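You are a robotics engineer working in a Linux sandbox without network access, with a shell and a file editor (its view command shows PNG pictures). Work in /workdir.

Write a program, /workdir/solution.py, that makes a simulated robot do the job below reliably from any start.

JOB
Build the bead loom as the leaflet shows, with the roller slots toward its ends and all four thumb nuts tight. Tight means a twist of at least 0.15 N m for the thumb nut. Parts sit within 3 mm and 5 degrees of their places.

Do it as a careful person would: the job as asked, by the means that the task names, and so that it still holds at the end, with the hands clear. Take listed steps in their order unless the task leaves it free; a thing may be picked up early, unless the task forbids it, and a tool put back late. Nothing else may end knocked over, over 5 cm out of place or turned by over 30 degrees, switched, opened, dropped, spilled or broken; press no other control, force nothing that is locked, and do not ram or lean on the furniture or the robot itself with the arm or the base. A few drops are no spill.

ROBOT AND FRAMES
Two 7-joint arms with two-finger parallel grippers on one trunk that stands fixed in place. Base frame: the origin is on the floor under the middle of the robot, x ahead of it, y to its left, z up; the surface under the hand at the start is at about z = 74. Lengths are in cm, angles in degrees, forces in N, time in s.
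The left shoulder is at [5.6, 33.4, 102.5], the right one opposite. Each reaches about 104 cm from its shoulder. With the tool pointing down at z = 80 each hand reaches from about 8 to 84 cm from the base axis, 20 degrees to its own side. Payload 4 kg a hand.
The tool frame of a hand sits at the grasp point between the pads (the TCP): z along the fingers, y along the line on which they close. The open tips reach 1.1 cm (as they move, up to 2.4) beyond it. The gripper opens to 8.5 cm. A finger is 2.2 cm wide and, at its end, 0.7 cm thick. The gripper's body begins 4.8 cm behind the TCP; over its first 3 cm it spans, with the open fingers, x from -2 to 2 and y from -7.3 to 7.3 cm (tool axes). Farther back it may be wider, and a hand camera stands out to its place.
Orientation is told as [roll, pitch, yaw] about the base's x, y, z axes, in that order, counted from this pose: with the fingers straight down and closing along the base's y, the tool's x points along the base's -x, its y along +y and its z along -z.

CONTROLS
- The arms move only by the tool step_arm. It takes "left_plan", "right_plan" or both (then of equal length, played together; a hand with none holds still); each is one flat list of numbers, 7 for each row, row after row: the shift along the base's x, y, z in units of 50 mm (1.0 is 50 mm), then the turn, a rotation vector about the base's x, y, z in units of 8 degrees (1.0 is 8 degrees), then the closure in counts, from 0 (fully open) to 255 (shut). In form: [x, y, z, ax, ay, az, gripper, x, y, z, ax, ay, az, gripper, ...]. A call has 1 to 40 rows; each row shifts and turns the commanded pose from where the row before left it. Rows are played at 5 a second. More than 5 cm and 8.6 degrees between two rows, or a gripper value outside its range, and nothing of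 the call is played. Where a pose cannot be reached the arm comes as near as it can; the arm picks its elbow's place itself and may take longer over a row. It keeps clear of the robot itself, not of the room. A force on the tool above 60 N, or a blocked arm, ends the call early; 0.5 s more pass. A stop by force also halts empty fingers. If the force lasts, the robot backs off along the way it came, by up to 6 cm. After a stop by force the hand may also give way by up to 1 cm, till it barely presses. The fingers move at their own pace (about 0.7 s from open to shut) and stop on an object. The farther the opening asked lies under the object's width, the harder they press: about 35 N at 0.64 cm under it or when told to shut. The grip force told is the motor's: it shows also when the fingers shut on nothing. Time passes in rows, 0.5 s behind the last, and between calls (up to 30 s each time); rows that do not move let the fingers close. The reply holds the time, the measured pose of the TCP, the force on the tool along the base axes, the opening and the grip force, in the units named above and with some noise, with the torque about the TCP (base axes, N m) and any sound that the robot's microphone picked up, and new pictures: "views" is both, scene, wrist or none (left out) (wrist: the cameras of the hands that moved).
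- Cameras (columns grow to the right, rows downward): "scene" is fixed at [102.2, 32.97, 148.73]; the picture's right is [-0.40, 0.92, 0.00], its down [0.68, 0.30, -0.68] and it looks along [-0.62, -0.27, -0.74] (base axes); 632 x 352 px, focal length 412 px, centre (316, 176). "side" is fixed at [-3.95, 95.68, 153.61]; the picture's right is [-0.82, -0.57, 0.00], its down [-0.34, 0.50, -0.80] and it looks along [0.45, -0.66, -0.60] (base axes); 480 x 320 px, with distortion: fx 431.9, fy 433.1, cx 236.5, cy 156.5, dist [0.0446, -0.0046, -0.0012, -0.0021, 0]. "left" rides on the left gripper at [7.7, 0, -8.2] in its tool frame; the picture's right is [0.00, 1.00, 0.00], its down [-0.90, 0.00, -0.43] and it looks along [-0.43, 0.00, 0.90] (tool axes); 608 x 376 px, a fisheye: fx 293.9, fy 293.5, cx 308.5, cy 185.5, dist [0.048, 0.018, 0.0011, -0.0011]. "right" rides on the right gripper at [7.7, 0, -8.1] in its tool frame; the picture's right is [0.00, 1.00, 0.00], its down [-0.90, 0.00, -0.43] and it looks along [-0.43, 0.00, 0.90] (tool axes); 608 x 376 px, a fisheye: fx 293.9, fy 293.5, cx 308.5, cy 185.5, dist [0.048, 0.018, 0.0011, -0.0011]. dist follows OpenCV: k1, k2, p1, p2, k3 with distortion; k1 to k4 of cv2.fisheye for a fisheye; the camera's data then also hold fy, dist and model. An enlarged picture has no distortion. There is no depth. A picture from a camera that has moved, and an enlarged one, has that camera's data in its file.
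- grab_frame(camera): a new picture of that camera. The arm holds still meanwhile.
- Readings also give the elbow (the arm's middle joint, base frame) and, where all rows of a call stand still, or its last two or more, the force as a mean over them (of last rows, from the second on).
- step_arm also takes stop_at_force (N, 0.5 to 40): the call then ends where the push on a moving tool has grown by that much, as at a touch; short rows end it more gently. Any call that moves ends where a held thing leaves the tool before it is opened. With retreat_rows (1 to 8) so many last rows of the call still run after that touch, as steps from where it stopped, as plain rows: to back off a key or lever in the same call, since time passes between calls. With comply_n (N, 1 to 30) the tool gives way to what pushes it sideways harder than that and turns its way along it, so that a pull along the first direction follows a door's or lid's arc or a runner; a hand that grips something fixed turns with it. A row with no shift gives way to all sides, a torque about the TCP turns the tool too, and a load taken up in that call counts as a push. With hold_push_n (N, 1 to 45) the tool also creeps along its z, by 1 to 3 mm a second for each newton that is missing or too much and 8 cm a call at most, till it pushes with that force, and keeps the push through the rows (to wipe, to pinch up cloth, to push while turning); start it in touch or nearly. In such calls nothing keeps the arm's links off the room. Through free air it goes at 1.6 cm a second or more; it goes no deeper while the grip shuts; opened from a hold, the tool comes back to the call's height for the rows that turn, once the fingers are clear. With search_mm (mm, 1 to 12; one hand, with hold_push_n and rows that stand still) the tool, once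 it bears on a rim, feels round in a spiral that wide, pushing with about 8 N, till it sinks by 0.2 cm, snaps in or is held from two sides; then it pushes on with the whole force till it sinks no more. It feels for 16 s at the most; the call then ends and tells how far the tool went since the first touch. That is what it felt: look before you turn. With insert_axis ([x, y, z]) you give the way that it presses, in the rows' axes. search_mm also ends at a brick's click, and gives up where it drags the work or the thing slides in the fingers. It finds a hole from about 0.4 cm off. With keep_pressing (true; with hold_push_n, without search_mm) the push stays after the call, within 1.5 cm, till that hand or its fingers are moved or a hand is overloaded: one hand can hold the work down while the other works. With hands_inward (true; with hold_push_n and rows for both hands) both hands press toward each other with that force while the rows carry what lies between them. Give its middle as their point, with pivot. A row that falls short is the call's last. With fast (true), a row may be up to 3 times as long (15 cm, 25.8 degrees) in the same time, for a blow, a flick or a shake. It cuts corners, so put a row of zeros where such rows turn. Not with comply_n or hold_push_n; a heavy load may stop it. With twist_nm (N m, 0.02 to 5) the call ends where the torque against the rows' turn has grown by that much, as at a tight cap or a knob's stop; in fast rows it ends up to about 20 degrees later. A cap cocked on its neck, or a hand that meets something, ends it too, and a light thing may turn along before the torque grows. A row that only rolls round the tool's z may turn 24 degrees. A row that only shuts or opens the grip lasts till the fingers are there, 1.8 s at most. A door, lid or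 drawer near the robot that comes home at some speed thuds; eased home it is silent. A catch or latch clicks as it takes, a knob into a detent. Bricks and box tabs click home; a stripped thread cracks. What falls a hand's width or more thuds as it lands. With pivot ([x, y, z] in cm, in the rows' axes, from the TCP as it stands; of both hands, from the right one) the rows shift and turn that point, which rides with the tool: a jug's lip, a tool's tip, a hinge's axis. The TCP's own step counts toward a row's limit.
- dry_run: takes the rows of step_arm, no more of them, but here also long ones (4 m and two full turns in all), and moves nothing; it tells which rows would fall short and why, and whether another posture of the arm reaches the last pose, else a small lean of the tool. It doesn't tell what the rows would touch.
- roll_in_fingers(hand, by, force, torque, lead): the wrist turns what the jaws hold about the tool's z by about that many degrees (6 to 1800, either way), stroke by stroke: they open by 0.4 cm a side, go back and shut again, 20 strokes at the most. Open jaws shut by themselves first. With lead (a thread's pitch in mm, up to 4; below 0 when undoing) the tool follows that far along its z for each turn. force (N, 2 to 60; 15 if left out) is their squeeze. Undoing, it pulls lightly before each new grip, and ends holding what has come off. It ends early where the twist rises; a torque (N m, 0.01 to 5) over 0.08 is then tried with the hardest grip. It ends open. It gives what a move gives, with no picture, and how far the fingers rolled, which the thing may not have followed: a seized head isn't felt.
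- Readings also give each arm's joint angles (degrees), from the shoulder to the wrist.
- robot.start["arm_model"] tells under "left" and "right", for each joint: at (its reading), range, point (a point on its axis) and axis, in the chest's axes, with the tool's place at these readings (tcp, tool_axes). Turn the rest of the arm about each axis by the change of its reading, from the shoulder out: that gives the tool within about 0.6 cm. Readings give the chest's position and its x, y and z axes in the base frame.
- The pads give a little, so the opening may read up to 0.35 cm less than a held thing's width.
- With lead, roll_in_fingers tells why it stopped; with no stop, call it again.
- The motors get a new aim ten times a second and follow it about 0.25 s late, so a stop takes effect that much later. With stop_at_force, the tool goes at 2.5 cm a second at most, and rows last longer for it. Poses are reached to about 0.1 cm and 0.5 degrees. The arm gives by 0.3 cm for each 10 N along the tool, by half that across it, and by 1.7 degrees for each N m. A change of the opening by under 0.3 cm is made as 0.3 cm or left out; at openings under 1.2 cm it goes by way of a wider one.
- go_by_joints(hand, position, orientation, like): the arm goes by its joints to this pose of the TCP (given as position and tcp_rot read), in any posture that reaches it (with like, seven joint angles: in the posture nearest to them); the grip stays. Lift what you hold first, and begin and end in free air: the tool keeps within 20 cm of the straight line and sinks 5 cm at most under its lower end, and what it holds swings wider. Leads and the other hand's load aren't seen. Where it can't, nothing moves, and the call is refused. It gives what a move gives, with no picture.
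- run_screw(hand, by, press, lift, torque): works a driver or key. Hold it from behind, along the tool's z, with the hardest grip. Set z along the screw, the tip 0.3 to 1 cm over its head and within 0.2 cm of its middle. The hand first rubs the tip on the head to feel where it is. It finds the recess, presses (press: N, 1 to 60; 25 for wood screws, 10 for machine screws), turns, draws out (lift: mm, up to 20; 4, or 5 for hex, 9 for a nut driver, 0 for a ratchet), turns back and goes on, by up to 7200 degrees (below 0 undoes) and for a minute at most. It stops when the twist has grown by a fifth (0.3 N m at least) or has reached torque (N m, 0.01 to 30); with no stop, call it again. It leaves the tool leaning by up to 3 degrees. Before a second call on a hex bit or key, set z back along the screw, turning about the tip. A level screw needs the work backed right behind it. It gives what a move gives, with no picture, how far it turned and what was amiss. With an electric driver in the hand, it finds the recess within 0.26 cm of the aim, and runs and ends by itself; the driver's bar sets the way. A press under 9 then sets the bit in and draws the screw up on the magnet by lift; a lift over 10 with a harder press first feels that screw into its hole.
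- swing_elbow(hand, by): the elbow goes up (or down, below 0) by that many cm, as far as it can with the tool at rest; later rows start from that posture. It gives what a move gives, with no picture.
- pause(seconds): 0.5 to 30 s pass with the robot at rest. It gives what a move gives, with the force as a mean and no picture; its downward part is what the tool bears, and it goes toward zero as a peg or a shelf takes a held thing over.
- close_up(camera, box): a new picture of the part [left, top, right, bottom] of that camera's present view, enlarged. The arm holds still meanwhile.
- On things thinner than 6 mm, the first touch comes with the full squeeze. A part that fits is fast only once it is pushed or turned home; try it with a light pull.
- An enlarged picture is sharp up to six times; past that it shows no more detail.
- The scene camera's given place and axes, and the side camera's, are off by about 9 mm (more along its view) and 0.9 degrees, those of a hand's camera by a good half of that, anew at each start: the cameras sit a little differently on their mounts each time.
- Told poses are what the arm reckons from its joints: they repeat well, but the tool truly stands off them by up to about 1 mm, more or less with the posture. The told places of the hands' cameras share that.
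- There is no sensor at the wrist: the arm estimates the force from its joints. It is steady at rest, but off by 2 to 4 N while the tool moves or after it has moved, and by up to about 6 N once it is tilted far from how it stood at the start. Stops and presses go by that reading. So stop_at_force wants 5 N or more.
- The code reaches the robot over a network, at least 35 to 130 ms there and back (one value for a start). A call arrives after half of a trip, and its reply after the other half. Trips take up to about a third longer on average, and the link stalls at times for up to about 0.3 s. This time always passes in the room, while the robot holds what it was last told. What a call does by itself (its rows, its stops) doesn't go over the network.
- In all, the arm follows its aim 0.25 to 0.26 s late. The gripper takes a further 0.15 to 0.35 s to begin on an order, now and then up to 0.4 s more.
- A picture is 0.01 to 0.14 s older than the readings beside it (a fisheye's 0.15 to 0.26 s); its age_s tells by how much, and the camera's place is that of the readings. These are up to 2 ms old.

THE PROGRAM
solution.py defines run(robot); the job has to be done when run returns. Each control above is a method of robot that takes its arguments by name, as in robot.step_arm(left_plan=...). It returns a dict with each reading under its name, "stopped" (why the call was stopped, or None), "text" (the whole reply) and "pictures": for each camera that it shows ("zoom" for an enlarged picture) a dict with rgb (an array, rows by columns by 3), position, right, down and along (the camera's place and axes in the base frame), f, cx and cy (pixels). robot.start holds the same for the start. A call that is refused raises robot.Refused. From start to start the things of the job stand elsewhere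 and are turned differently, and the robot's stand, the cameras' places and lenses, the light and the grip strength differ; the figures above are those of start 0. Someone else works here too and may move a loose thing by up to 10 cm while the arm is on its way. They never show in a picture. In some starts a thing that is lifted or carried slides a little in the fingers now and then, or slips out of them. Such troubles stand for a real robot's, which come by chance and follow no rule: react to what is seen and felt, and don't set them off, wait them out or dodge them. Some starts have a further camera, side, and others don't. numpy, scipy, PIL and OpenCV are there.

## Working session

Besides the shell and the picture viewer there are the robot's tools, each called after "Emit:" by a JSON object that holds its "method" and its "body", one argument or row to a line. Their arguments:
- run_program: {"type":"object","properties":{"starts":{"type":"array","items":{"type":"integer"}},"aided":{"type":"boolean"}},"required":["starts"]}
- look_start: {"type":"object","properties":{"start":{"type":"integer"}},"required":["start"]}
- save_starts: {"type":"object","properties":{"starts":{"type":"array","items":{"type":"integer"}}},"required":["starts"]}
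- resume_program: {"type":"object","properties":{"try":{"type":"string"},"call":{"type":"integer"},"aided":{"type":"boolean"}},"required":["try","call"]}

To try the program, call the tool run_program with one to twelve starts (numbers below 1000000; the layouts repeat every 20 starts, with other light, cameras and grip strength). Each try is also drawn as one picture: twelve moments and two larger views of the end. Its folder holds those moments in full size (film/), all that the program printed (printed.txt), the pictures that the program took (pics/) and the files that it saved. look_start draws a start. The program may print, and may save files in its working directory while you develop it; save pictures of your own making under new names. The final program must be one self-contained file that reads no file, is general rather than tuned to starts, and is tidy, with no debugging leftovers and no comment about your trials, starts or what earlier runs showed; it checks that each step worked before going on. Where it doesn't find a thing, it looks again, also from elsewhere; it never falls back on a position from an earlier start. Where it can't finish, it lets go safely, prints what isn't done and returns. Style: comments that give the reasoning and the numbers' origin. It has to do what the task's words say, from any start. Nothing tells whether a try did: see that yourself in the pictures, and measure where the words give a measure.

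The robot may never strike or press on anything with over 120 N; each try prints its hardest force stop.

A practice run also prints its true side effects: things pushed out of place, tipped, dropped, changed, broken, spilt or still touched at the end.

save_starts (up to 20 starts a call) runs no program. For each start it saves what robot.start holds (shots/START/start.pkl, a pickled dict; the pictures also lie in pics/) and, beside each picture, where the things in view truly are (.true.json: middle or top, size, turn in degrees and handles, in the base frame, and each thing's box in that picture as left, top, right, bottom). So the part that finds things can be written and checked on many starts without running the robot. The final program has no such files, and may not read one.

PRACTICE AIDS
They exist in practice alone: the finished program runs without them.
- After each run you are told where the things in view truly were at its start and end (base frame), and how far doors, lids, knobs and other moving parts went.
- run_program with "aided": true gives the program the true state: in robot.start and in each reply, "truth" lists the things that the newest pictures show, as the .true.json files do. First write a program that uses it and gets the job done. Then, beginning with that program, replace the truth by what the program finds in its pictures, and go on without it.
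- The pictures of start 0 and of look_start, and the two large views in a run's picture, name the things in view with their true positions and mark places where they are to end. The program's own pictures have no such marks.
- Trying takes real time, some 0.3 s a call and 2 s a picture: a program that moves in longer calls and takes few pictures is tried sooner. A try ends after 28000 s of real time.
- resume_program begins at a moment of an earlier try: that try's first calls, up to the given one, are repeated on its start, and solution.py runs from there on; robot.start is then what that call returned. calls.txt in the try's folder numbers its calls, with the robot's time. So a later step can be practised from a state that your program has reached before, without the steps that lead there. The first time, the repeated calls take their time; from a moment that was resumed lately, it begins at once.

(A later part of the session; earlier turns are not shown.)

```bash
cd /workdir; cat src/a_geom.py src/b_view.py src/c_fit.py
```

```text
from functools import cached_property, lru_cache, partial
from itertools import product

import cv2
import numpy as np
from scipy.optimize import least_squares, linear_sum_assignment
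from scipy.spatial.transform import Rotation

X, Y, UP = np.eye(3)


class Trouble(Exception):
    """Something went otherwise than meant, near this point if one is known. A fresh look and a new try may cure it."""

    def __init__(self, what, near=None):
        super().__init__(what)
        self.near = near


# ---------------------------------------------------------------------------
# Poses: 4 x 4 matrices, lengths in cm, angles in degrees
# ---------------------------------------------------------------------------

def pose(position=(0, 0, 0), axes=None):
    T = np.eye(4)
    T[:3, 3] = position
    if axes is not None:
        T[:3, :3] = axes
    return T


def turn(x=0.0, y=0.0, z=0.0):
    """The pose that only turns, by this rotation vector."""
    return pose(axes=cv2.Rodrigues(np.radians([float(x), float(y), float(z)]))[0])


def shift(x=0.0, y=0.0, z=0.0):
    return pose((x, y, z))


def nudge(six):
    """A small motion: three shifts, then a rotation vector."""
    return shift(*six[:3]) @ turn(*six[3:6])


def inverse(T):
    return np.linalg.inv(T)


def rigid(T):
    """The pose with its axes squared up again, so that rounding errors don't pile up along a chain of fits."""
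    return pose(T[:3, 3], Rotation.from_matrix(T[:3, :3]).as_matrix())


def apply(T, points):
    return np.asarray(points, float) @ T[:3, :3].T + T[:3, 3]


def turn_between(A, B):
    """The rotation vector, in base axes, that takes A's axes to B's."""
    return Rotation.from_matrix(B[:3, :3] @ A[:3, :3].T).as_rotvec(degrees=True)


def gap(A, B):
    """How far two poses lie apart: (cm, degrees)."""
    return norm(A[:3, 3] - B[:3, 3]), norm(turn_between(A, B))


def norm(v):
    return float(np.linalg.norm(v))


def unit(v):
    return v / np.maximum(np.linalg.norm(v, axis=-1, keepdims=True), 1e-12)


def bearing(v):
    return np.degrees(np.arctan2(v[..., 1], v[..., 0]))


def wrap(degrees):
    return (degrees + 180.0) % 360.0 - 180.0


def angle(a, b):
    """The angle between unit vectors."""
    return np.degrees(np.arccos(np.clip((a * b).sum(-1), -1, 1)))


# ---------------------------------------------------------------------------
# Shapes: the edges that a camera can see, and convex solids that hide them
# ---------------------------------------------------------------------------

class Shape:
    """edges: rows of (end, end, normal, normal, (sharp, 0, 0)); solids: arrays of planes (n, d), inside n.p <= d."""

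    def __init__(self, edges=(), solids=(), corners=()):
        self.edges = np.array(edges, float).reshape(-1, 5, 3)
        self.solids = list(solids)
        self.corners = np.array(corners, float).reshape(-1, 3)

    def __add__(self, other):
        return Shape(np.vstack([self.edges, other.edges]), self.solids + other.solids,
                     np.vstack([self.corners, other.corners]))

    def moved(self, T):
        edges = self.edges.copy()
        edges[:, :2] = apply(T, edges[:, :2])
        edges[:, 2:4] = edges[:, 2:4] @ T[:3, :3].T
        solids = []
        for planes in self.solids:
            n = planes[:, :3] @ T[:3, :3].T
            solids.append(np.c_[n, planes[:, 3] + n @ T[:3, 3]])
        return Shape(edges, solids, apply(T, self.corners))

    def contains(self, points, margin=0.0):
        """Which points lie in one of the solids, or within the margin of it."""
        return np.any([(points @ s[:, :3].T - s[:, 3]).max(1) < margin for s in self.solids], axis=0)

    def only_edges(self):
        return Shape(self.edges)

    def only_solids(self):
        return Shape((), self.solids, self.corners)


def loft(rings, smooth=False):
    """A body through outlines of equally many corners, each counter-clockwise about the way they are stacked.

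    Its solid is right only if it is convex. Smooth sides show just where they form the silhouette.
    """
    rings = np.array(rings, float)
    axis = unit(rings[-1].mean(0) - rings[0].mean(0))
    ahead = np.roll(rings, -1, 1)
    sides = unit(np.cross(ahead[:-1] - rings[:-1], rings[1:] - rings[:-1]))
    caps = np.broadcast_to(axis, rings[0].shape)
    faces = [-caps, *sides, caps]
    edges = []
    for k in range(len(rings)):
        for i in range(rings.shape[1]):
            edges.append([rings[k, i], ahead[k, i], faces[k][i], faces[k + 1][i], (1, 0, 0)])
            if k < len(sides):
                edges.append([rings[k, i], rings[k + 1, i], sides[k, i - 1], sides[k, i], (not smooth, 0, 0)])
    normals = np.vstack([sides.reshape(-1, 3), -axis, axis])
    through = np.vstack([rings[:-1].reshape(-1, 3), rings[0, 0], rings[-1, 0]])
    return Shape(edges, [np.c_[normals, (normals * through).sum(1)]], rings.reshape(-1, 3))


def box(x, y, z):
    """A block over three (from, to) spans."""
    return loft([oblong(x, y, h) for h in z])


def lathe(profile, sides=32):
    """A round or many-sided body about z, from (radius, height) pairs."""
    a = np.arange(sides) * 2 * np.pi / sides
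    return loft([np.c_[r * np.cos(a), r * np.sin(a), np.full(sides, h)] for r, h in profile], smooth=True)


def plate(outline, thickness):
    """A plate about y = 0 from a counter-clockwise outline in (x, z)."""
    return loft([[(x, y, z) for x, z in outline] for y in (thickness / 2, -thickness / 2)])


def rim(points, normal=UP):
    """The edge of a hole in a face, or of a picture on it."""
    points = np.array(points, float)
    return Shape([[a, b, normal, normal, (1, 0, 0)] for a, b in zip(points, np.roll(points, -1, 0))])


def oblong(x, y, z):
    return [(x[0], y[0], z), (x[1], y[0], z), (x[1], y[1], z), (x[0], y[1], z)]


def circle(x, y, z, radius, sides=20):
    a = np.arange(sides) * 2 * np.pi / sides
    return np.c_[x + radius * np.cos(a), y + radius * np.sin(a), np.full(sides, z)]


def hidden(eye, points, solids, slack=0.06):
    """Which points have a solid between them and the eye. The slack keeps a point from hiding behind its own face."""
    if not len(solids) or not len(points):
        return np.zeros(len(points), bool)
    ray = points - eye
    end = 1 - slack / np.linalg.norm(ray, axis=1)
    planes, firsts = np.vstack(solids), np.cumsum([0] + [len(s) for s in solids[:-1]])
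    rate = ray @ planes[:, :3].T
    rate[np.abs(rate) < 1e-9] = 1e-9
    t = (planes[:, 3] - 0.004 - planes[:, :3] @ eye) / rate
    enter = np.maximum.reduceat(np.where(rate < 0, t, 0), firsts, axis=1)
    leave = np.minimum.reduceat(np.where(rate > 0, t, 1), firsts, axis=1)
    return ((enter < leave) & (enter < end[:, None]) & (leave > 0)).any(1)


def edge_points(shape, eye, spacing, others=()):
    """Points along the shape's edges that the eye sees, and the edges' directions there."""
    a, b, n1, n2, flags = shape.edges.transpose(1, 0, 2)
    sight = unit(eye - (a + b) / 2)
    f1, f2 = (n1 * sight).sum(1), (n2 * sight).sum(1)
    shown = np.where(flags[:, 0] > 0, np.maximum(f1, f2) > 0.02, f1 * f2 < 0)
    a, b = a[shown], b[shown]
    length = np.linalg.norm(b - a, axis=1)
    marks = np.arange(spacing / 2, length.sum(), spacing)
    ends = np.cumsum(length)
    which = np.searchsorted(ends, marks)
    along = (b - a)[which] / length[which, None]
    points = b[which] - along * (ends[which] - marks)[:, None]
    seen = ~hidden(eye, points, [*shape.solids, *others])
    return points[seen], along[seen]


# ---------------------------------------------------------------------------
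# Pictures, and fitting shapes to their edges
# ---------------------------------------------------------------------------

def told_pose(picture):
    axes = np.column_stack([picture['right'], picture['down'], picture['along']])
    return pose(picture['position'], Rotation.from_matrix(axes).as_matrix())


class View:
    """A picture, its camera's pose and lens, and the solids of the hand that stand in its way."""

    def __init__(self, picture, camera, blockers=()):
        self.picture, self.rgb = picture, np.ascontiguousarray(picture['rgb'])
        self.height, self.width = self.rgb.shape[:2]
        self.pose = camera
        self.focal = np.array([picture['f'], picture.get('fy', picture['f'])], float)
        self.fisheye = picture['dist'] if picture.get('model') == 'fisheye' else None
        self.centre = np.array([picture['cx'], picture['cy']], float) - 0.5   # told from the first pixel's corner
        self.blockers = list(blockers)
        # Edges are sought in the square root of the brightness, so that those in shade count too.
        self.tones = cv2.GaussianBlur(16 * np.sqrt(self.rgb.astype(np.float32) + 4), (0, 0), 0.7)
        self.tensors = {}

    @property
    def eye(self):
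        return self.pose[:3, 3]

    def image_of(self, local):
        """Pixels of points given in the camera's own axes."""
        if self.fisheye is None:
            return self.centre + self.focal * local[..., :2] / np.maximum(local[..., 2:], 1e-3)
        radius = np.maximum(np.linalg.norm(local[..., :2], axis=-1, keepdims=True), 1e-9)
        off_axis = np.arctan2(radius, local[..., 2:])
        bent = off_axis * (1 + np.polyval([*self.fisheye[3::-1], 0], off_axis ** 2))
        return self.centre + self.focal * local[..., :2] * bent / radius

    def project(self, points):
        return self.image_of(apply(inverse(self.pose), points))

    def inside(self, pixels, margin=0):
        return ((pixels[..., 0] >= margin) & (pixels[..., 0] <= self.width - 1 - margin)
                & (pixels[..., 1] >= margin) & (pixels[..., 1] <= self.height - 1 - margin))

    def sees(self, points, others=()):
        return self.inside(self.project(points), 2) & ~hidden(self.eye, points, [*self.blockers, *others])

    def sample(self, image, pixels):
        """The image's values at an array of pixels of any shape; remap takes at most 32767 to a side."""
        flat = pixels.reshape(-1, 2).astype(np.float32)
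        block = np.resize(flat, (len(flat) // 1024 + 1, 1024, 2))
        values = cv2.remap(image, block, None, cv2.INTER_LINEAR, borderMode=cv2.BORDER_REPLICATE)
        return values.reshape(-1, *image.shape[2:])[:len(flat)].reshape(*pixels.shape[:-1], *image.shape[2:])

    @cached_property
    def tints(self):
        """Masks of the kit's colours. They are told against the table's grey, which takes out the colour cast.

        The limits are logarithms of red over green and of green over blue, set wide round what each material shows.
        """
        r, g, b = np.log(cv2.GaussianBlur(self.rgb.astype(np.float32), (0, 0), 1) + 4).transpose(2, 0, 1)
        red, yellow = r - g, g - b
        grey = (np.abs(red) < 0.15) & (np.abs(yellow) < 0.15) & (g > np.log(70))
        if grey.any():
            red, yellow, g = (a - np.median(a[grey]) for a in (red, yellow, g))
        bright = np.exp(g)
        masks = {'grey': (np.abs(red) < 0.1) & (np.abs(yellow) < 0.11) & (bright > 0.4),
                 'teal': red < -0.2,
                 'brass': (yellow > 0.3) | (yellow > 0.08) & (bright > 1.4),    # a glint is nearly white
                 'light wood': (red > 0.06) & (yellow > 0.13) & (bright > 0.35),
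                 'dark wood': (red > 0.08) & (yellow < 0.33) & (bright < 0.95)}
        return {name: mask.astype(np.float32) for name, mask in masks.items()}

    def shows(self, colour, points):
        return self.sample(self.tints[colour], self.project(points)) > 0.4

    def steps(self, pixels, normals, reach):
        """How steeply the colour changes across each edge point, at whole pixels from -reach to reach."""
        offsets = np.arange(-reach - 1, reach + 2)
        line = pixels[:, None] + offsets[None, :, None] * normals[:, None]
        beside = normals[:, None, ::-1] * [1.5, -1.5]
        profile = sum(self.sample(self.tones, line + k * beside) for k in (-1, 0, 1)) / 3
        return np.linalg.norm(profile[:, 2:] - profile[:, :-2], axis=2) / 2

    def edge_tensor(self, blur):
        """For each pixel the products (xx, yy, xy) of the edge's unit normal, times how clear the edge is."""
        blur = max(round(2 * blur) / 2, 0.5)
        if blur not in self.tensors:
            gx, gy = (cv2.Sobel(self.tones, cv2.CV_32F, i, 1 - i, scale=1 / 8) for i in (1, 0))
            tensor = np.dstack([(gx * gx).sum(2), (gy * gy).sum(2), (gx * gy).sum(2)])
            tensor /= tensor[..., :1] + tensor[..., 1:2] + (CLEAR_EDGE * 0.7) ** 2
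            self.tensors[blur] = cv2.GaussianBlur(tensor, (0, 0), blur)
        return self.tensors[blur]


class Outline:
    """The visible edge points of one shape in one view."""

    def __init__(self, view, shape, T, others=(), pixels_apart=5.0):
        back = inverse(T)
        self.view = view
        self.scale = view.focal[0] / norm(view.eye - T[:3, 3])   # pixels per cm
        solids = Shape((), [*view.blockers, *others]).moved(back).solids
        points, along = edge_points(shape, apply(back, view.eye), pixels_apart / self.scale, solids)
        pixels = view.project(apply(T, points))
        tangent = view.project(apply(T, points + 0.01 * along)) - pixels
        # An edge that points at the camera has no direction in the picture.
        keep = view.inside(pixels, 3) & (np.linalg.norm(tangent, axis=1) > 0.003 * self.scale)
        self.points, self.pixels = points[keep], pixels[keep]
        self.normals = unit(tangent[keep])[:, ::-1] * [1, -1]

    def match(self, reach):
        """For each point the likeliest edge within reach: its offset in pixels, and a weight (0 for none)."""
        if not len(self.points):
            return np.zeros(0), np.zeros(0)
        steep = self.view.steps(self.pixels, self.normals, reach + 1)
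        before, middle, after = steep[:, :-2], steep[:, 1:-1], steep[:, 2:]
        offsets = np.arange(-reach, reach + 1)
        worth = np.where((middle >= before) & (middle > after) & (middle > FAINTEST_EDGE), middle, 0)
        worth = np.sqrt(np.minimum(worth, 4 * CLEAR_EDGE)) * np.exp(-(offsets / (0.9 * reach)) ** 2)
        rows, best = np.arange(len(worth)), worth.argmax(1)
        b, m, a = before[rows, best], middle[rows, best], after[rows, best]
        between = np.clip((a - b) / np.maximum(2 * (2 * m - a - b), 1e-6), -0.5, 0.5)
        return offsets[best] + between, np.where(worth[rows, best] > 0, np.minimum(m / CLEAR_EDGE, 1), 0)


FAINTEST_EDGE = 1.5    # tone steps per pixel: the grain of a plain face stays below this
CLEAR_EDGE = 6.0       # from here on an edge has full weight


def adjust(terms, spread, reach, rounds=5):
    """Finds the numbers x (zero at first, each about as uncertain as its spread) that lay shapes on their edges.

    A term is (view, shape, others, place); place(x) gives the camera's and the shape's pose. Edges are sought
    within reach (cm) at first and ever nearer then. Returns x, the edges' share that was found, and the outlines.
    """
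    spread = np.asarray(spread, float)
    x = np.zeros(len(spread))
    for level in range(rounds + 1):
        outlines, offsets, weights, widths, slopes = [], [], [], [], []
        for view, shape, others, place in terms:
            view.pose, T = place(x)
            outline = Outline(view, shape, T, others)
            last = max(0.05 * outline.scale, 2.0)    # neither the shapes nor the pictures are truer than this
            first = max(reach * outline.scale, last)
            width = int(round(first * (last / first) ** min(level / (rounds - 1), 1)))
            offset, weight = outline.match(width)
            slope = np.zeros((len(offset), len(x)))
            for i, step in enumerate(1e-3 * np.eye(len(x))):
                camera, moved = place(x + step)
                pixels = view.image_of(apply(inverse(camera) @ moved, outline.points))
                slope[:, i] = ((pixels - outline.pixels) * outline.normals).sum(1) / 1e-3
            outlines.append(outline)
            offsets.append(offset), weights.append(weight), slopes.append(slope)
            widths.append(np.full(len(offset), width))
        offset, weight, width, slope = map(np.concatenate, (offsets, weights, widths, slopes))
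        if len(offset) < 12:
            return x, 0.0, outlines
        if level == rounds:
            return x, float(np.mean(np.minimum(2 * weight, 1) * (np.abs(offset) < 0.65 * width))), outlines
        step = np.zeros(len(x))
        for tolerance in (1.0, 0.6, 0.4, 0.3, 0.3):
            # Points far off the fit belong to other edges and lose their say. Neighbouring points share
            # their errors, so each counts as if it were good to just 1.5 pixels.
            say = weight / (1 + ((slope @ step - offset) / (tolerance * width + 0.3)) ** 2) ** 2 / 1.5 ** 2
            step = np.linalg.solve(slope.T @ (slope * say[:, None]) + np.diag(spread ** -2.0),
                                   slope.T @ (say * offset) - x / spread ** 2)
        x = x + step


class Match:
    """A shape's pose as fitted, the share of its edges that was found there, and on how many points that rests."""

    def __init__(self, T, share, outlines):
        self.pose, self.share, self.outlines = rigid(T), share, outlines
        self.count = sum(len(o.points) for o in outlines)
        # Chance alone finds up to half of any outline, so only what lies beyond that speaks for the shape.
        self.evidence = self.count * (share - 0.5)
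        self.likely = share > LIKELY and self.count >= 20


def refine(views, shape, guess, spread, reach, others=(), frame=None):
    """Fits a pose near the guess. The spread (3 shifts, 3 turns) is told in frame; if left out, level at the guess."""
    frame = pose(guess[:3, 3]) if frame is None else frame
    rest = inverse(frame) @ guess
    terms = [(v, shape, others, lambda x, camera=v.pose: (camera, frame @ nudge(x) @ rest)) for v in views]
    x, share, outlines = adjust(terms, spread, reach)
    return Match(frame @ nudge(x) @ rest, share, outlines)


def support(view, shape, guess, moves, blur, others=()):
    """How well a picture's edges back each of many moved copies of the guess: the mean, and over how many points.

    moves is a stack of poses that act in the base frame; blur (cm) is about half the step between them.
    """
    outline = Outline(view, shape, guess, others)
    every = max(1, len(outline.points) // 80)
    points, normals = apply(guess, outline.points[::every]), outline.normals[::every]
    if len(points) < 6:
        return np.zeros(len(moves)), 0
    local = inverse(view.pose) @ moves
    pixels = view.image_of(points @ local[:, :3, :3].transpose(0, 2, 1) + local[:, None, :3, 3])
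    tensor = view.sample(view.edge_tensor(blur * outline.scale), pixels)
    across = (tensor * np.c_[normals ** 2, 2 * normals.prod(1)]).sum(2)
    along = tensor[..., 0] + tensor[..., 1] - across
    return ((across - 0.5 * along) * view.inside(pixels)).mean(1), len(outline.points)


def sweep(views, shape, guess, moves, blur, others=(), best=3):
    """Of many moved copies of the guess, the few distinct ones that the pictures back best."""
    backing = sum(np.multiply(*support(view, shape, guess, moves, blur, others)) for view in views)
    probes = apply(guess, shape.corners[:: max(1, len(shape.corners) // 8)])
    chosen = []
    for i in np.argsort(-backing)[:300]:
        if all(np.abs(apply(moves[i], probes) - apply(moves[j], probes)).max() > 5 * blur for j in chosen):
            chosen.append(i)
            if len(chosen) == best:
                break
    return [moves[i] @ guess for i in chosen]


def grid(frame, spans, steps):
    """Moves over +-spans (3 shifts, 3 turns) in the given frame, as poses that act in the base frame."""
    ranges = [np.arange(-np.ceil(s / d), np.ceil(s / d) + 1) * d for s, d in zip(spans, steps)]
    six = np.stack(np.meshgrid(*ranges, indexing='ij'), -1).reshape(-1, 6)
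    moves = np.tile(np.eye(4), (len(six), 1, 1))
    moves[:, :3, :3] = Rotation.from_rotvec(six[:, 3:], degrees=True).as_matrix()
    moves[:, :3, 3] = six[:, :3]
    return frame @ moves @ inverse(frame)


def locate(views, shape, guess, spans, spread, others=(), frame=None):
    """Searches +-spans round the guess (3 shifts, 3 turns, in frame) and fits the shape where it matches best."""
    frame = pose(guess[:3, 3]) if frame is None else frame
    radius = np.linalg.norm(apply(inverse(frame) @ guess, shape.corners), axis=1).max()
    step = 0.1
    while True:
        steps = np.array([step] * 3 + [np.degrees(1.5 * step / radius)] * 3)
        if np.prod(2 * np.ceil(np.asarray(spans) / steps) + 1) < 6000:
            break
        step *= 1.15
    starts = sweep(views, shape, guess, grid(frame, spans, steps), step / 2, others)
    fits = [refine(views, shape, T, spread, max(1.5 * step, 0.2), others, T @ inverse(guess) @ frame) for T in starts]
    return max(fits, key=lambda match: match.share * min(1.0, match.count / max(fits[0].count, 1)) ** 0.5)
```

```bash
cd /workdir; cat src/d_parts.py src/e_hand.py
```

```text
# ---------------------------------------------------------------------------
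# The kit and what stands round it, measured in enlarged pictures
# ---------------------------------------------------------------------------

MORTISE_X, MORTISE_Y = 10.8, 4.0          # the mortises' middles, from the base's middle
BASE_TOP = 2.0
CHEEK_TOP, TENON, STUD = 6.0, 1.2, 1.8    # over the shoulder, under it, and over the cheek's top
SLOT_X, STUD_X = 1.6, -1.6                # along the cheek, from its middle
SLOT_DEPTH = 2.4
ROLLER_RADIUS, NECK_RADIUS = 1.17, 0.4
COMB_TOP, SPRING_TOP = 1.1, 1.8
NUT_TOP, NUT_FLATS = 2.0, 2.6


def base_shape():
    """Origin under its middle, x along it."""
    shape = box((-15, 15), (-6.2, 6.2), (0, BASE_TOP))
    for x, y in product((-MORTISE_X, MORTISE_X), (-MORTISE_Y, MORTISE_Y)):
        shape += rim(oblong((x - 2.05, x + 2.05), (y - 0.65, y + 0.65), BASE_TOP))
    return shape


def cheek_shape():
    """Origin in the middle of its shoulder, x toward the slot. The tenon gets no edges: mostly it is sunk."""
    top, floor, near, far = CHEEK_TOP, CHEEK_TOP - SLOT_DEPTH, SLOT_X - 0.475, SLOT_X + 0.475
    prong = [(3.2, 0), (3.2, top - 0.8), (2.8, top), (far + 0.2, top), (far, top - 0.3)]
    back = [(near, top - 0.3), (near - 0.2, top), (-3.2, top), (-3.2, 0)]
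    shape = plate([*prong, (far, floor), (near, floor), *back], 1.2).only_edges()
    for piece in ([*prong, (far, 0)], [(near, 0), *back], [(-3.2, 0), (3.2, 0), (3.2, floor), (-3.2, floor)]):
        shape += plate(piece, 1.2).only_solids()
    stud = lathe([(0.29, top), (0.29, top + STUD - 0.1), (0.2, top + STUD)], 16).moved(shift(STUD_X))
    return shape + stud + box((-2, 2), (-0.6, 0.6), (-TENON, 0)).only_solids()


def roller_shape():
    """Origin in its middle, x along it."""
    def drum(start, end):
        r = ROLLER_RADIUS
        return lathe([(r - 0.1, start), (r, start + 0.1), (r, end - 0.1), (r - 0.1, end)], 24)
    end = lathe([(NECK_RADIUS, 3.25), (NECK_RADIUS, 4.75)], 16) + drum(4.75, 6.0)
    return (drum(-3.25, 3.25) + end + end.moved(turn(180))).moved(turn(y=90))


def comb_shape():
    """Origin under its middle, x along it. The spring has no steady outline and only hides things."""
    shape = box((-5.3, 5.3), (-1, 1), (0, COMB_TOP))
    for x in (-MORTISE_Y, MORTISE_Y):
        shape += rim(circle(x, 0, COMB_TOP, 0.39)) + rim(circle(x, 0, 0, 0.39), -UP)
    return shape + box((-2.4, 2.4), (-0.35, 0.35), (COMB_TOP, SPRING_TOP)).only_solids()


def nut_shape():
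    """Origin under its hub, x and y across flats of its twelve-sided head."""
    head = lathe([(1.35, 0.9), (1.35, NUT_TOP - 0.11), (1.2, NUT_TOP)], 12).moved(turn(z=15))
    return head + lathe([(0.8, 0), (0.8, 0.9)], 20) + rim(circle(0, 0, 0, 0.33), -UP)


LEAFLET_FACE = turn(y=-60)    # its x runs up the sheet, which leans back by 30 degrees


def leaflet_shape():
    """Origin in the middle of its foot, x to its back. The clearest edges are those of its view from above."""
    sheet = box((0, 30.3), (-21, 21), (-0.3, 0)) + rim(oblong((3.9, 9.6), (-19.3, -5.7), 0))
    stand = plate([(0.5, 0), (19.5, 0), (15.3, 26)], 40).only_solids()
    return sheet.moved(LEAFLET_FACE) + stand


class Kind:
    """One sort of thing.

    marks: points of it that show its colour, the first near its middle.
    rests: the ways it lies on a level face at z = 0, each as (pose, flips, yaws). flips counts the quarter turns
           to the way it is built in; yaws is the range of turns about the vertical that look different.
    twins: the turns that leave it as it is.
    holds: where the pads can take it, each as (point, closing axis, width, how far the tips pass the point).
    entry: how far it has to be over its seat to hang free of everything.
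    extra: what hands have to keep clear of besides its shape.
    """

    def __init__(self, name, shape, colour, marks, rests, twins=(np.eye(4),), holds=(), entry=0.0, extra=Shape()):
        self.name, self.shape, self.colour, self.marks = name, shape, colour, np.array(marks, float)
        self.rests, self.twins, self.holds, self.entry, self.bulk = rests, twins, holds, entry, shape + extra
        self.radius = np.linalg.norm((shape.corners - self.marks[0])[:, :2], axis=1).max()

    def flips(self, T):
        """The quarter turns that a part at this pose is from the way it is built in."""
        ups = [(twin[:3, :3] @ rest[2, :3], flips) for rest, flips, _ in self.rests for twin in self.twins]
        return max(ups, key=lambda up: up[0] @ T[2, :3])[1]


AS_IT_IS = [(np.eye(4), 0, (0, 180))]

BASE = Kind('base', base_shape(), 'light wood', [(0, 0, 2), *oblong((-6, 6), (-5, 5), 2), (14, 0, 2), (-14, 0, 2)],
            AS_IT_IS)
RACK = Kind('cheek rack', box((-11, 11), (-3.6, 3.6), (0, 1.7)), 'dark wood',
            [(0, 0, 1), *oblong((-10.3, 10.3), (-3.4, 3.4), 1), *oblong((-5.6, 5.6), (-3.4, 3.4), 1)], AS_IT_IS)
REST = Kind('roller rest', box((-6, 6), (-6.5, 6.5), (0, 0.6)), 'dark wood',
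            [(0, 0, 0.6), *oblong((-5, 5), (-5.5, 5.5), 0.6)], AS_IT_IS,
            extra=box((-4.7, 4.7), (-4.7, 4.7), (0, 1.0)))    # its rails, whichever way they run
LEAFLET = Kind('leaflet', leaflet_shape(), 'light wood',
               apply(LEAFLET_FACE, [(6.7, -12.5, 0), *oblong((5, 8.5), (-15, -10), 0), (6.7, 3, 0), (19, 15, 0)]),
               [(np.eye(4), 0, (-45, 45))],    # it is there to be read, so it faces the robot
               extra=plate([(-0.8, 0), (20, 0), (15, 27.4)], 43.4))    # 0.7 cm more, since its outline is faint

CHEEK = Kind('cheek', cheek_shape(), 'light wood', [(0, 0, 3), *oblong((-2.5, 2.6), (0, 0), 5)[:2], (0, 0, 5.5)],
             [(shift(z=TENON), 0, (0, 360)), (np.eye(4), 0, (0, 360)),    # on its tenon, and with that sunk
              (shift(z=0.6) @ turn(90), 1, (0, 360)), (shift(z=0.6) @ turn(-90), 1, (0, 360)),
              (shift(z=3.2) @ turn(y=90), 1, (0, 360)), (shift(z=3.2) @ turn(y=-90), 1, (0, 360))],
             holds=[((0, 0, 4.2), Y, 1.2, 1.55), ((0, 0, 3.6), X, 6.4, 0.8)], entry=TENON)
ROLLER = Kind('roller', roller_shape(), 'dark wood', [(0, 0, 0), (2.5, 0, 0), (-2.5, 0, 0), (5.4, 0, 0), (-5.4, 0, 0)],
              [(shift(z=ROLLER_RADIUS), 0, (0, 180)), (shift(z=6) @ turn(y=90), 1, (0, 1))],
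              twins=(np.eye(4), turn(z=180)),
              holds=[((x, 0, 0), Y, 2 * ROLLER_RADIUS, 0.7) for x in (0, 1, 2, 5.2)],
              entry=SLOT_DEPTH - NECK_RADIUS + ROLLER_RADIUS)
COMB = Kind('comb', comb_shape(), 'teal', [(0, 0, 0.5), *oblong((-3, 3), (-0.6, 0.6), 0.5), (4.9, 0, 0.5), (-4.9, 0, 0.5)],
            [(np.eye(4), 0, (0, 180)), (shift(z=5.3) @ turn(y=90), 1, (0, 360)),
             (shift(z=1) @ turn(90), 2, (0, 360)), (shift(z=1.45) @ turn(135), 2, (0, 360)),
             (shift(z=SPRING_TOP) @ turn(180), 2, (0, 180))],
            twins=(np.eye(4), turn(z=180)),
            holds=[((x, 0, 0.55), Y, 2.0, 0.35) for x in (0, 1.5, 3.8)] + [((4.1, 0, 0.55), UP, COMB_TOP, 0.6)], entry=STUD)
NUT = Kind('thumb nut', nut_shape(), 'brass', [(0, 0, 1.4), *oblong((-0.5, 0.5), (-0.5, 0.5), 1.4)],
           [(np.eye(4), 0, (0, 30)), (shift(z=NUT_FLATS / 2) @ turn(y=90), 1, (0, 360)),
            (shift(z=0.7) @ turn(y=60), 1, (0, 360)), (shift(z=NUT_TOP) @ turn(180), 2, (0, 30))],
           twins=[turn(z=a) for a in range(0, 360, 30)],
           holds=[((0, 0, 1.45), Y, NUT_FLATS, 0.5)], entry=STUD - COMB_TOP)


class Thing:
    def __init__(self, kind, T, evidence=0.0):
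        self.kind, self.pose, self.evidence = kind, T, evidence

    @property
    def shape(self):
        return self.kind.shape.moved(self.pose)

    @property
    def middle(self):
        return apply(self.pose, self.kind.marks[0])


def solids_of(things):
    return [solid for thing in things for solid in thing.shape.solids]


class Seat:
    """A place in the loom, told in the base's frame. It is done once its part was seen to sit right (a nut: tight)."""

    def __init__(self, kind, T):
        self.kind, self.pose, self.filled, self.done = kind, T, False, False


def seats():
    """All twelve, in the leaflet's order. One end is the other turned round, with the slots toward the outside."""
    shoulder = BASE_TOP + 0.05    # the parts are seen to ride this much over what bears them
    top = shoulder + CHEEK_TOP
    one_end = {CHEEK: [shift(MORTISE_X, y, shoulder) for y in (-MORTISE_Y, MORTISE_Y)],
               ROLLER: [shift(MORTISE_X + SLOT_X, 0, top - SLOT_DEPTH + NECK_RADIUS) @ turn(z=90)],
               COMB: [shift(MORTISE_X + STUD_X, 0, top) @ turn(z=90)],
               NUT: [shift(MORTISE_X + STUD_X, y, top + COMB_TOP) for y in (-MORTISE_Y, MORTISE_Y)]}
    return [Seat(kind, turn(z=end) @ T) for kind, poses in one_end.items() for end in (0, 180) for T in poses]


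# ---------------------------------------------------------------------------
# A hand
# ---------------------------------------------------------------------------

FINGERS_DOWN = pose(axes=np.diag([-1.0, 1.0, -1.0]))
FULLY_OPEN = 8.52
STILL = np.zeros(6)


def tool(position, yaw, pitch=0.0):
    """A tool pose. At yaw 0 the camera is on the robot's side; a positive pitch turns its view toward straight down."""
    return pose(position) @ turn(z=yaw) @ turn(y=pitch) @ FINGERS_DOWN


def yaw_of(T):
    """The turn about the vertical that is left once the tool's lean is taken out."""
    R = T[:3, :3] @ FINGERS_DOWN[:3, :3]
    return float(np.degrees(np.arctan2(R[1, 0] - R[0, 1], R[0, 0] + R[1, 1])))


def lean_of(T):
    return angle(T[..., :3, 2], -UP)


def tip_reach(width):
    """How far the finger tips lie beyond the TCP at an opening; the pads were measured in the hand's own pictures."""
    return float(np.interp(width, [0, 1.33, 2.83, 5.24, 7.0, 8.53], [2.37, 2.35, 2.27, 1.97, 1.55, 1.06]))


def pads(width):
    """The two pads in the tool frame: 3.75 x 2.18 x 0.67 cm, with the tips' corners rounded by 0.49."""
    tip, a = tip_reach(width), np.radians(np.linspace(0, 90, 5))
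    corner = np.c_[0.6 + 0.49 * np.cos(a), tip - 0.49 + 0.49 * np.sin(a)]
    pad = plate([(-1.09, tip - 3.75), (1.09, tip - 3.75), *corner, *(corner[::-1] * [-1, 1])], 0.67)
    ends = pad.edges[:, :2]
    pad.edges[(np.ptp(ends[..., 1], axis=1) > 0.1) & (ends[:, 0, 2] > tip - 1), 4, 0] = 0    # no edges in the rounding
    pad = pad.moved(shift(y=width / 2 + 0.335))
    return pad + pad.moved(turn(z=180))


def jaw_pieces(width, tip):
    """Both fingers and the palm as pairs of oblongs in the tool frame, measured in the other hand's pictures."""
    side = width / 2
    levels = [oblong((-half, half), span, z) for half, span, z in [
        (2.0, (0, 4.0), -10.2), (2.0, (0.5, 6.3 + side / 4), -7.6),                          # links
        (1.45, (side, side + 3.1), tip - 4.65), (1.1, (side, side + 1.3), tip - 3.75),       # knuckle
        (1.1, (side, side + 1.25), tip - 0.65), (1.1, (side, side + 0.7), tip - 0.35),       # pad and its back
        (0.75, (side, side + 0.7), tip)]]
    finger = np.array(list(zip(levels, levels[1:])))
    return [*finger, *(finger * [-1, -1, 1]), np.array([oblong((-2, 2), (-3.8, 3.8), z) for z in (-10.2, -5.1)])]


@lru_cache(None)
def jaws(width):
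    """Solids that enclose what the camera sees of its own hand, with 0.15 cm to spare."""
    pieces = jaw_pieces(width, tip_reach(width))
    return Shape((), [loft(piece).solids[0] + [0, 0, 0, 0.15] for piece in pieces])


@lru_cache(None)
def skin(opening, width):
    """Points on the outside of the whole hand at an opening, with the tips as far out as they come at width."""
    def faces(piece, spacing):
        points = np.array(piece, float)[:, [0, 1, 3, 2]].reshape(2, 2, 2, 3)
        for axis in range(3):
            first, last = np.split(points, 2, axis)
            count = int(np.linalg.norm(last - first, axis=-1).max() / spacing) + 2
            points = np.concatenate([first + t * (last - first) for t in np.linspace(0, 1, count)], axis)
        inner = np.zeros(points.shape[:3], bool)
        inner[1:-1, 1:-1, 1:-1] = True
        return points[~inner]
    blocks = [((-4.5, 4.5), (-4.5, 4.5), (-36, -10.2)), ((-5.4, -3), (-2.5, 2.5), (-12.3, -8.3)),    # body
              ((6.5, 9.8), (-1.3, 1.3), (-12.7, -8)), ((3.3, 7.6), (-4.6, 4.6), (-17.2, -13.4))]     # camera
    return np.vstack([faces(p, 0.45 if p[0, 0, 2] > -4 else 0.9) for p in jaw_pieces(opening, tip_reach(width))]
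                     + [faces([oblong(x, y, h) for h in z], 2.0) for x, y, z in blocks])


def way(A, B, spin, step, turn_step=8.0):
    """Poses along the straight line from A to B, turning by spin about the vertical; long ways ease in and out."""
    lean_change = turn_between(A, turn(z=-spin) @ B)
    count = int(np.ceil(max(gap(A, B)[0] / step, (abs(spin) + norm(lean_change)) / turn_step, 1)))
    shares = np.ones(count) if count < 3 else np.r_[0.5, np.ones(count - 1), 0.5]
    return [pose(A[:3, 3] + t * (B[:3, 3] - A[:3, 3]), (turn(z=t * spin) @ turn(*(t * lean_change)) @ A)[:3, :3])
            for t in np.cumsum(shares) / shares.sum()]


def rows_through(poses):
    return [np.r_[B[:3, 3] - A[:3, 3], turn_between(A, B)] for A, B in zip(poses, poses[1:])]


class Hand:
    """One arm with its gripper and camera. load is the part that it holds, at its pose in the tool frame."""

    def __init__(self, robot, side):
        self.robot, self.side = robot, side
        self.sign = 1 if side == 'left' else -1
        self.closure, self.load, self.load_width = 0, None, None
        self.read(robot.start)
        self.aim = self.pose
        model = robot.start['arm_model'][side]
        joints = np.array(model['point']) + robot.start['chest position']
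        self.shoulder = joints[1]
        self.upper_arm, self.lower_arm = norm(joints[3] - joints[1]), norm(joints[5] - joints[3])
        self.hand_length = norm(np.subtract(model['tcp'], model['point'][5]))
        self.lens = robot.start['pictures'][side]
        self.camera = inverse(self.pose) @ told_pose(self.lens)

    def read(self, reply):
        def value(name):
            return np.array(reply[f'{self.side}_{name}'], float)
        axes = Rotation.from_euler('xyz', value('tcp_rot'), degrees=True).as_matrix()
        self.pose = pose(value('position'), axes) @ FINGERS_DOWN
        self.force, self.joints = value('contact_force'), value('joint angles')
        self.width, self.squeeze = float(value('grip_width')), float(value('finger_force'))
        return reply

    # -- reach; these take one tool pose or a stack of them --

    def wrist(self, T):
        """From the shoulder to the wrist."""
        return T[..., :3, 3] - self.hand_length * T[..., :3, 2] - self.shoulder

    def forearm(self, T):
        """The way that the forearm points, with the elbow up."""
        wrist = self.wrist(T)
        span, along = np.linalg.norm(wrist, axis=-1, keepdims=True), unit(wrist)
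        cos = np.clip((span ** 2 + self.lower_arm ** 2 - self.upper_arm ** 2) / (2 * span * self.lower_arm), -1, 1)
        return along * cos - unit(UP - along * along[..., 2:]) * np.sqrt(1 - cos ** 2)

    def winding(self, T):
        """How far the last joint is wound from its stop, 0 to 360 degrees.

        The stop lies where the camera points at the elbow. The elbow hangs outward, which is worth about 10 degrees.
        """
        return (self.sign * bearing(np.einsum('...i,...ij->...j', -self.forearm(T), T[..., :3, :3])) + 10) % 360

    def strain(self, T):
        """What a pose costs the arm: 0 if it is easy, infinite if it is out of reach."""
        span, longest = np.linalg.norm(self.wrist(T), axis=-1), self.upper_arm + self.lower_arm
        bend, to_stop = angle(self.forearm(T), T[..., :3, 2]), np.abs(wrap(self.winding(T)))
        # The elbow folds to a span of 24.3 cm and the wrist bends by 117 degrees. A straight wrist swings wildly.
        # Beyond 24 cm on the other side the other hand is in the way.
        possible = ((span > 27) & (span < longest - 1.5) & (bend > 15) & (bend < 112) & (to_stop > 12)
                    & (self.sign * T[..., 1, 3] > -24) & (self.sign * (self.wrist(T) + self.shoulder)[..., 1] > -24))
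        excess = [(span - longest + 6) / 4, (38 - span) / 8, (bend - 100) / 10, (35 - bend) / 10, (35 - to_stop) / 20]
        return np.where(possible, sum(np.maximum(e, 0) ** 2 for e in excess), np.inf)

    def spin(self, A, B):
        """The turn about the vertical that takes the tool from A, near where it is, to B without passing the stop."""
        wound = self.winding(A)
        wound += 360 * round((180 - self.joints[6] - wound) / 360)
        wanted = self.sign * (self.winding(B) - wound) + wrap(bearing(self.wrist(B)) - bearing(self.wrist(A)))
        return wanted + wrap(yaw_of(B) - yaw_of(A) - wanted)

    def plan_of(self, rows):
        plan = np.c_[np.array(rows) / [5, 5, 5, 8, 8, 8], np.full(len(rows), self.closure)]
        return {f'{self.side}_plan': plan.ravel().tolist()}

    def can_reach(self, T):
        """The robot's own word on coming down to T from above."""
        above = shift(z=10) @ T
        rows = rows_through([self.aim, *way(self.aim, above, self.spin(self.aim, above), 15.0, 30.0), T])
        return f'{self.side} hand would fall short' not in self.robot.dry_run(**self.plan_of(rows))

    # -- moving --

    def play(self, rows, **options):
        """Plays rows of (shift, rotation vector), in as many calls as they need. Returns why it stopped, or None.

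        Rows add to the commanded pose, which is not told, so it is counted along in aim. Joint friction keeps the
        tool up to 0.1 cm and 0.5 degrees off it, now this way and now that; so aim only leans toward the readings,
        and takes them over where the two have plainly parted.
        """
        for i in range(0, len(rows), 40):
            part = rows[i:i + 40]
            stopped = self.read(self.robot.step_arm(**self.plan_of(part), **options))['stopped']
            for row in part:
                self.aim = pose(self.aim[:3, 3] + row[:3], (turn(*row[3:]) @ self.aim)[:3, :3])
            (off, turned), free = gap(self.aim, self.pose), abs(self.force[2]) < 4
            if stopped or off > (0.25 if free else 1.2) or turned > 1.5:
                self.aim = self.pose
            elif free and np.abs(part).sum() > 2:
                self.aim = pose(0.75 * self.aim[:3, 3] + 0.25 * self.pose[:3, 3],
                                (turn(*(0.25 * turn_between(self.aim, self.pose))) @ self.aim)[:3, :3])
            if self.load and self.width < self.load_width - 0.6:
                name, self.load = self.load.kind.name, None
                raise Trouble(f'a {name} slipped out of the fingers', self.pose[:3, 3])
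            if stopped:
                return stopped
        return None

    def follow(self, poses, **options):
        """Goes through the poses and comes to rest at the last."""
        if not (np.abs(poses[-1][:3, 3] - self.shoulder) < 110).all():
            raise Trouble('a reckoning led out of the room')
        stopped = self.play(rows_through([self.aim, *poses]) + [STILL], **options)
        off, turned = gap(self.pose, poses[-1])
        if off > 0.5 or turned > 3:
            raise Trouble(f'the {self.side} hand fell short ({stopped or "out of reach"})', self.pose[:3, 3])

    def go(self, T, step=3.0, **options):
        """Moves straight to a pose nearby, turning the shorter way."""
        self.follow(way(self.aim, T, wrap(yaw_of(T) - yaw_of(self.aim)), step), **options)

    def feel_to(self, T, step, force):
        """Moves toward T until it touches. Returns whether it did."""
        rows = rows_through([self.aim, *way(self.aim, T, wrap(yaw_of(T) - yaw_of(self.aim)), step)])
        return self.play(rows + [STILL], stop_at_force=force) is not None

    def roll(self, degrees, step, **options):
        """Turns the upright tool about itself, counter-clockwise from above. Returns whether it was stopped."""
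        count = int(np.ceil(abs(degrees) / step))
        return count > 0 and self.play([np.r_[0, 0, 0, 0, 0, degrees / count]] * count, **options) is not None

    def open_to(self, width):
        """Sets the closure for the rows to come."""
        self.closure = int(np.clip(round(255 * (1 - width / FULLY_OPEN)), 0, 255))

    def grip(self, width):
        self.open_to(width)
        self.play([STILL] * 3)

    def let_go(self, width):
        self.load = None
        self.grip(width)

    def body(self):
        """Points on the hand and its load in the tool frame, for the opening that it has and for the one asked."""
        widths = {round(self.width * 2) / 2, round(2 * FULLY_OPEN * (1 - self.closure / 255)) / 2}
        return np.vstack([skin(w, w) for w in widths] + ([self.load.shape.corners] if self.load else []))

    # -- looking --

    def aimed_at(self, point, distance, yaw, pitch=0.0):
        """The tool pose that has this point in the middle of the camera's picture."""
        T = tool((0, 0, 0), yaw, pitch)
        T[:3, 3] = point - apply(T @ self.camera, [0, 0, distance])
        return T

    def view_of(self, picture):
        return View(picture, self.pose @ self.camera, jaws(round(self.width, 1)).moved(self.pose).solids)

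    def look(self):
        return self.view_of(self.robot.grab_frame(camera=self.side)['pictures'][self.side])

    def enlarge(self, low, high):
        reply = self.robot.close_up(camera=self.side, box=[int(v) for v in (*low, *high)])
        return self.view_of(reply['pictures']['zoom'])

    def look_closely(self, points, margin):
        """An enlarged picture of these points and margin cm round them."""
        wide = self.view_of(self.lens)
        pixels = wide.project(points)
        extra = margin * wide.focal[0] / np.linalg.norm(points - wide.eye, axis=1).min()
        low = np.clip(pixels.min(0) - extra, 0, [wide.width - 60, wide.height - 60])
        return self.enlarge(low, np.clip(pixels.max(0) + extra, low + 60, [wide.width, wide.height]))
```

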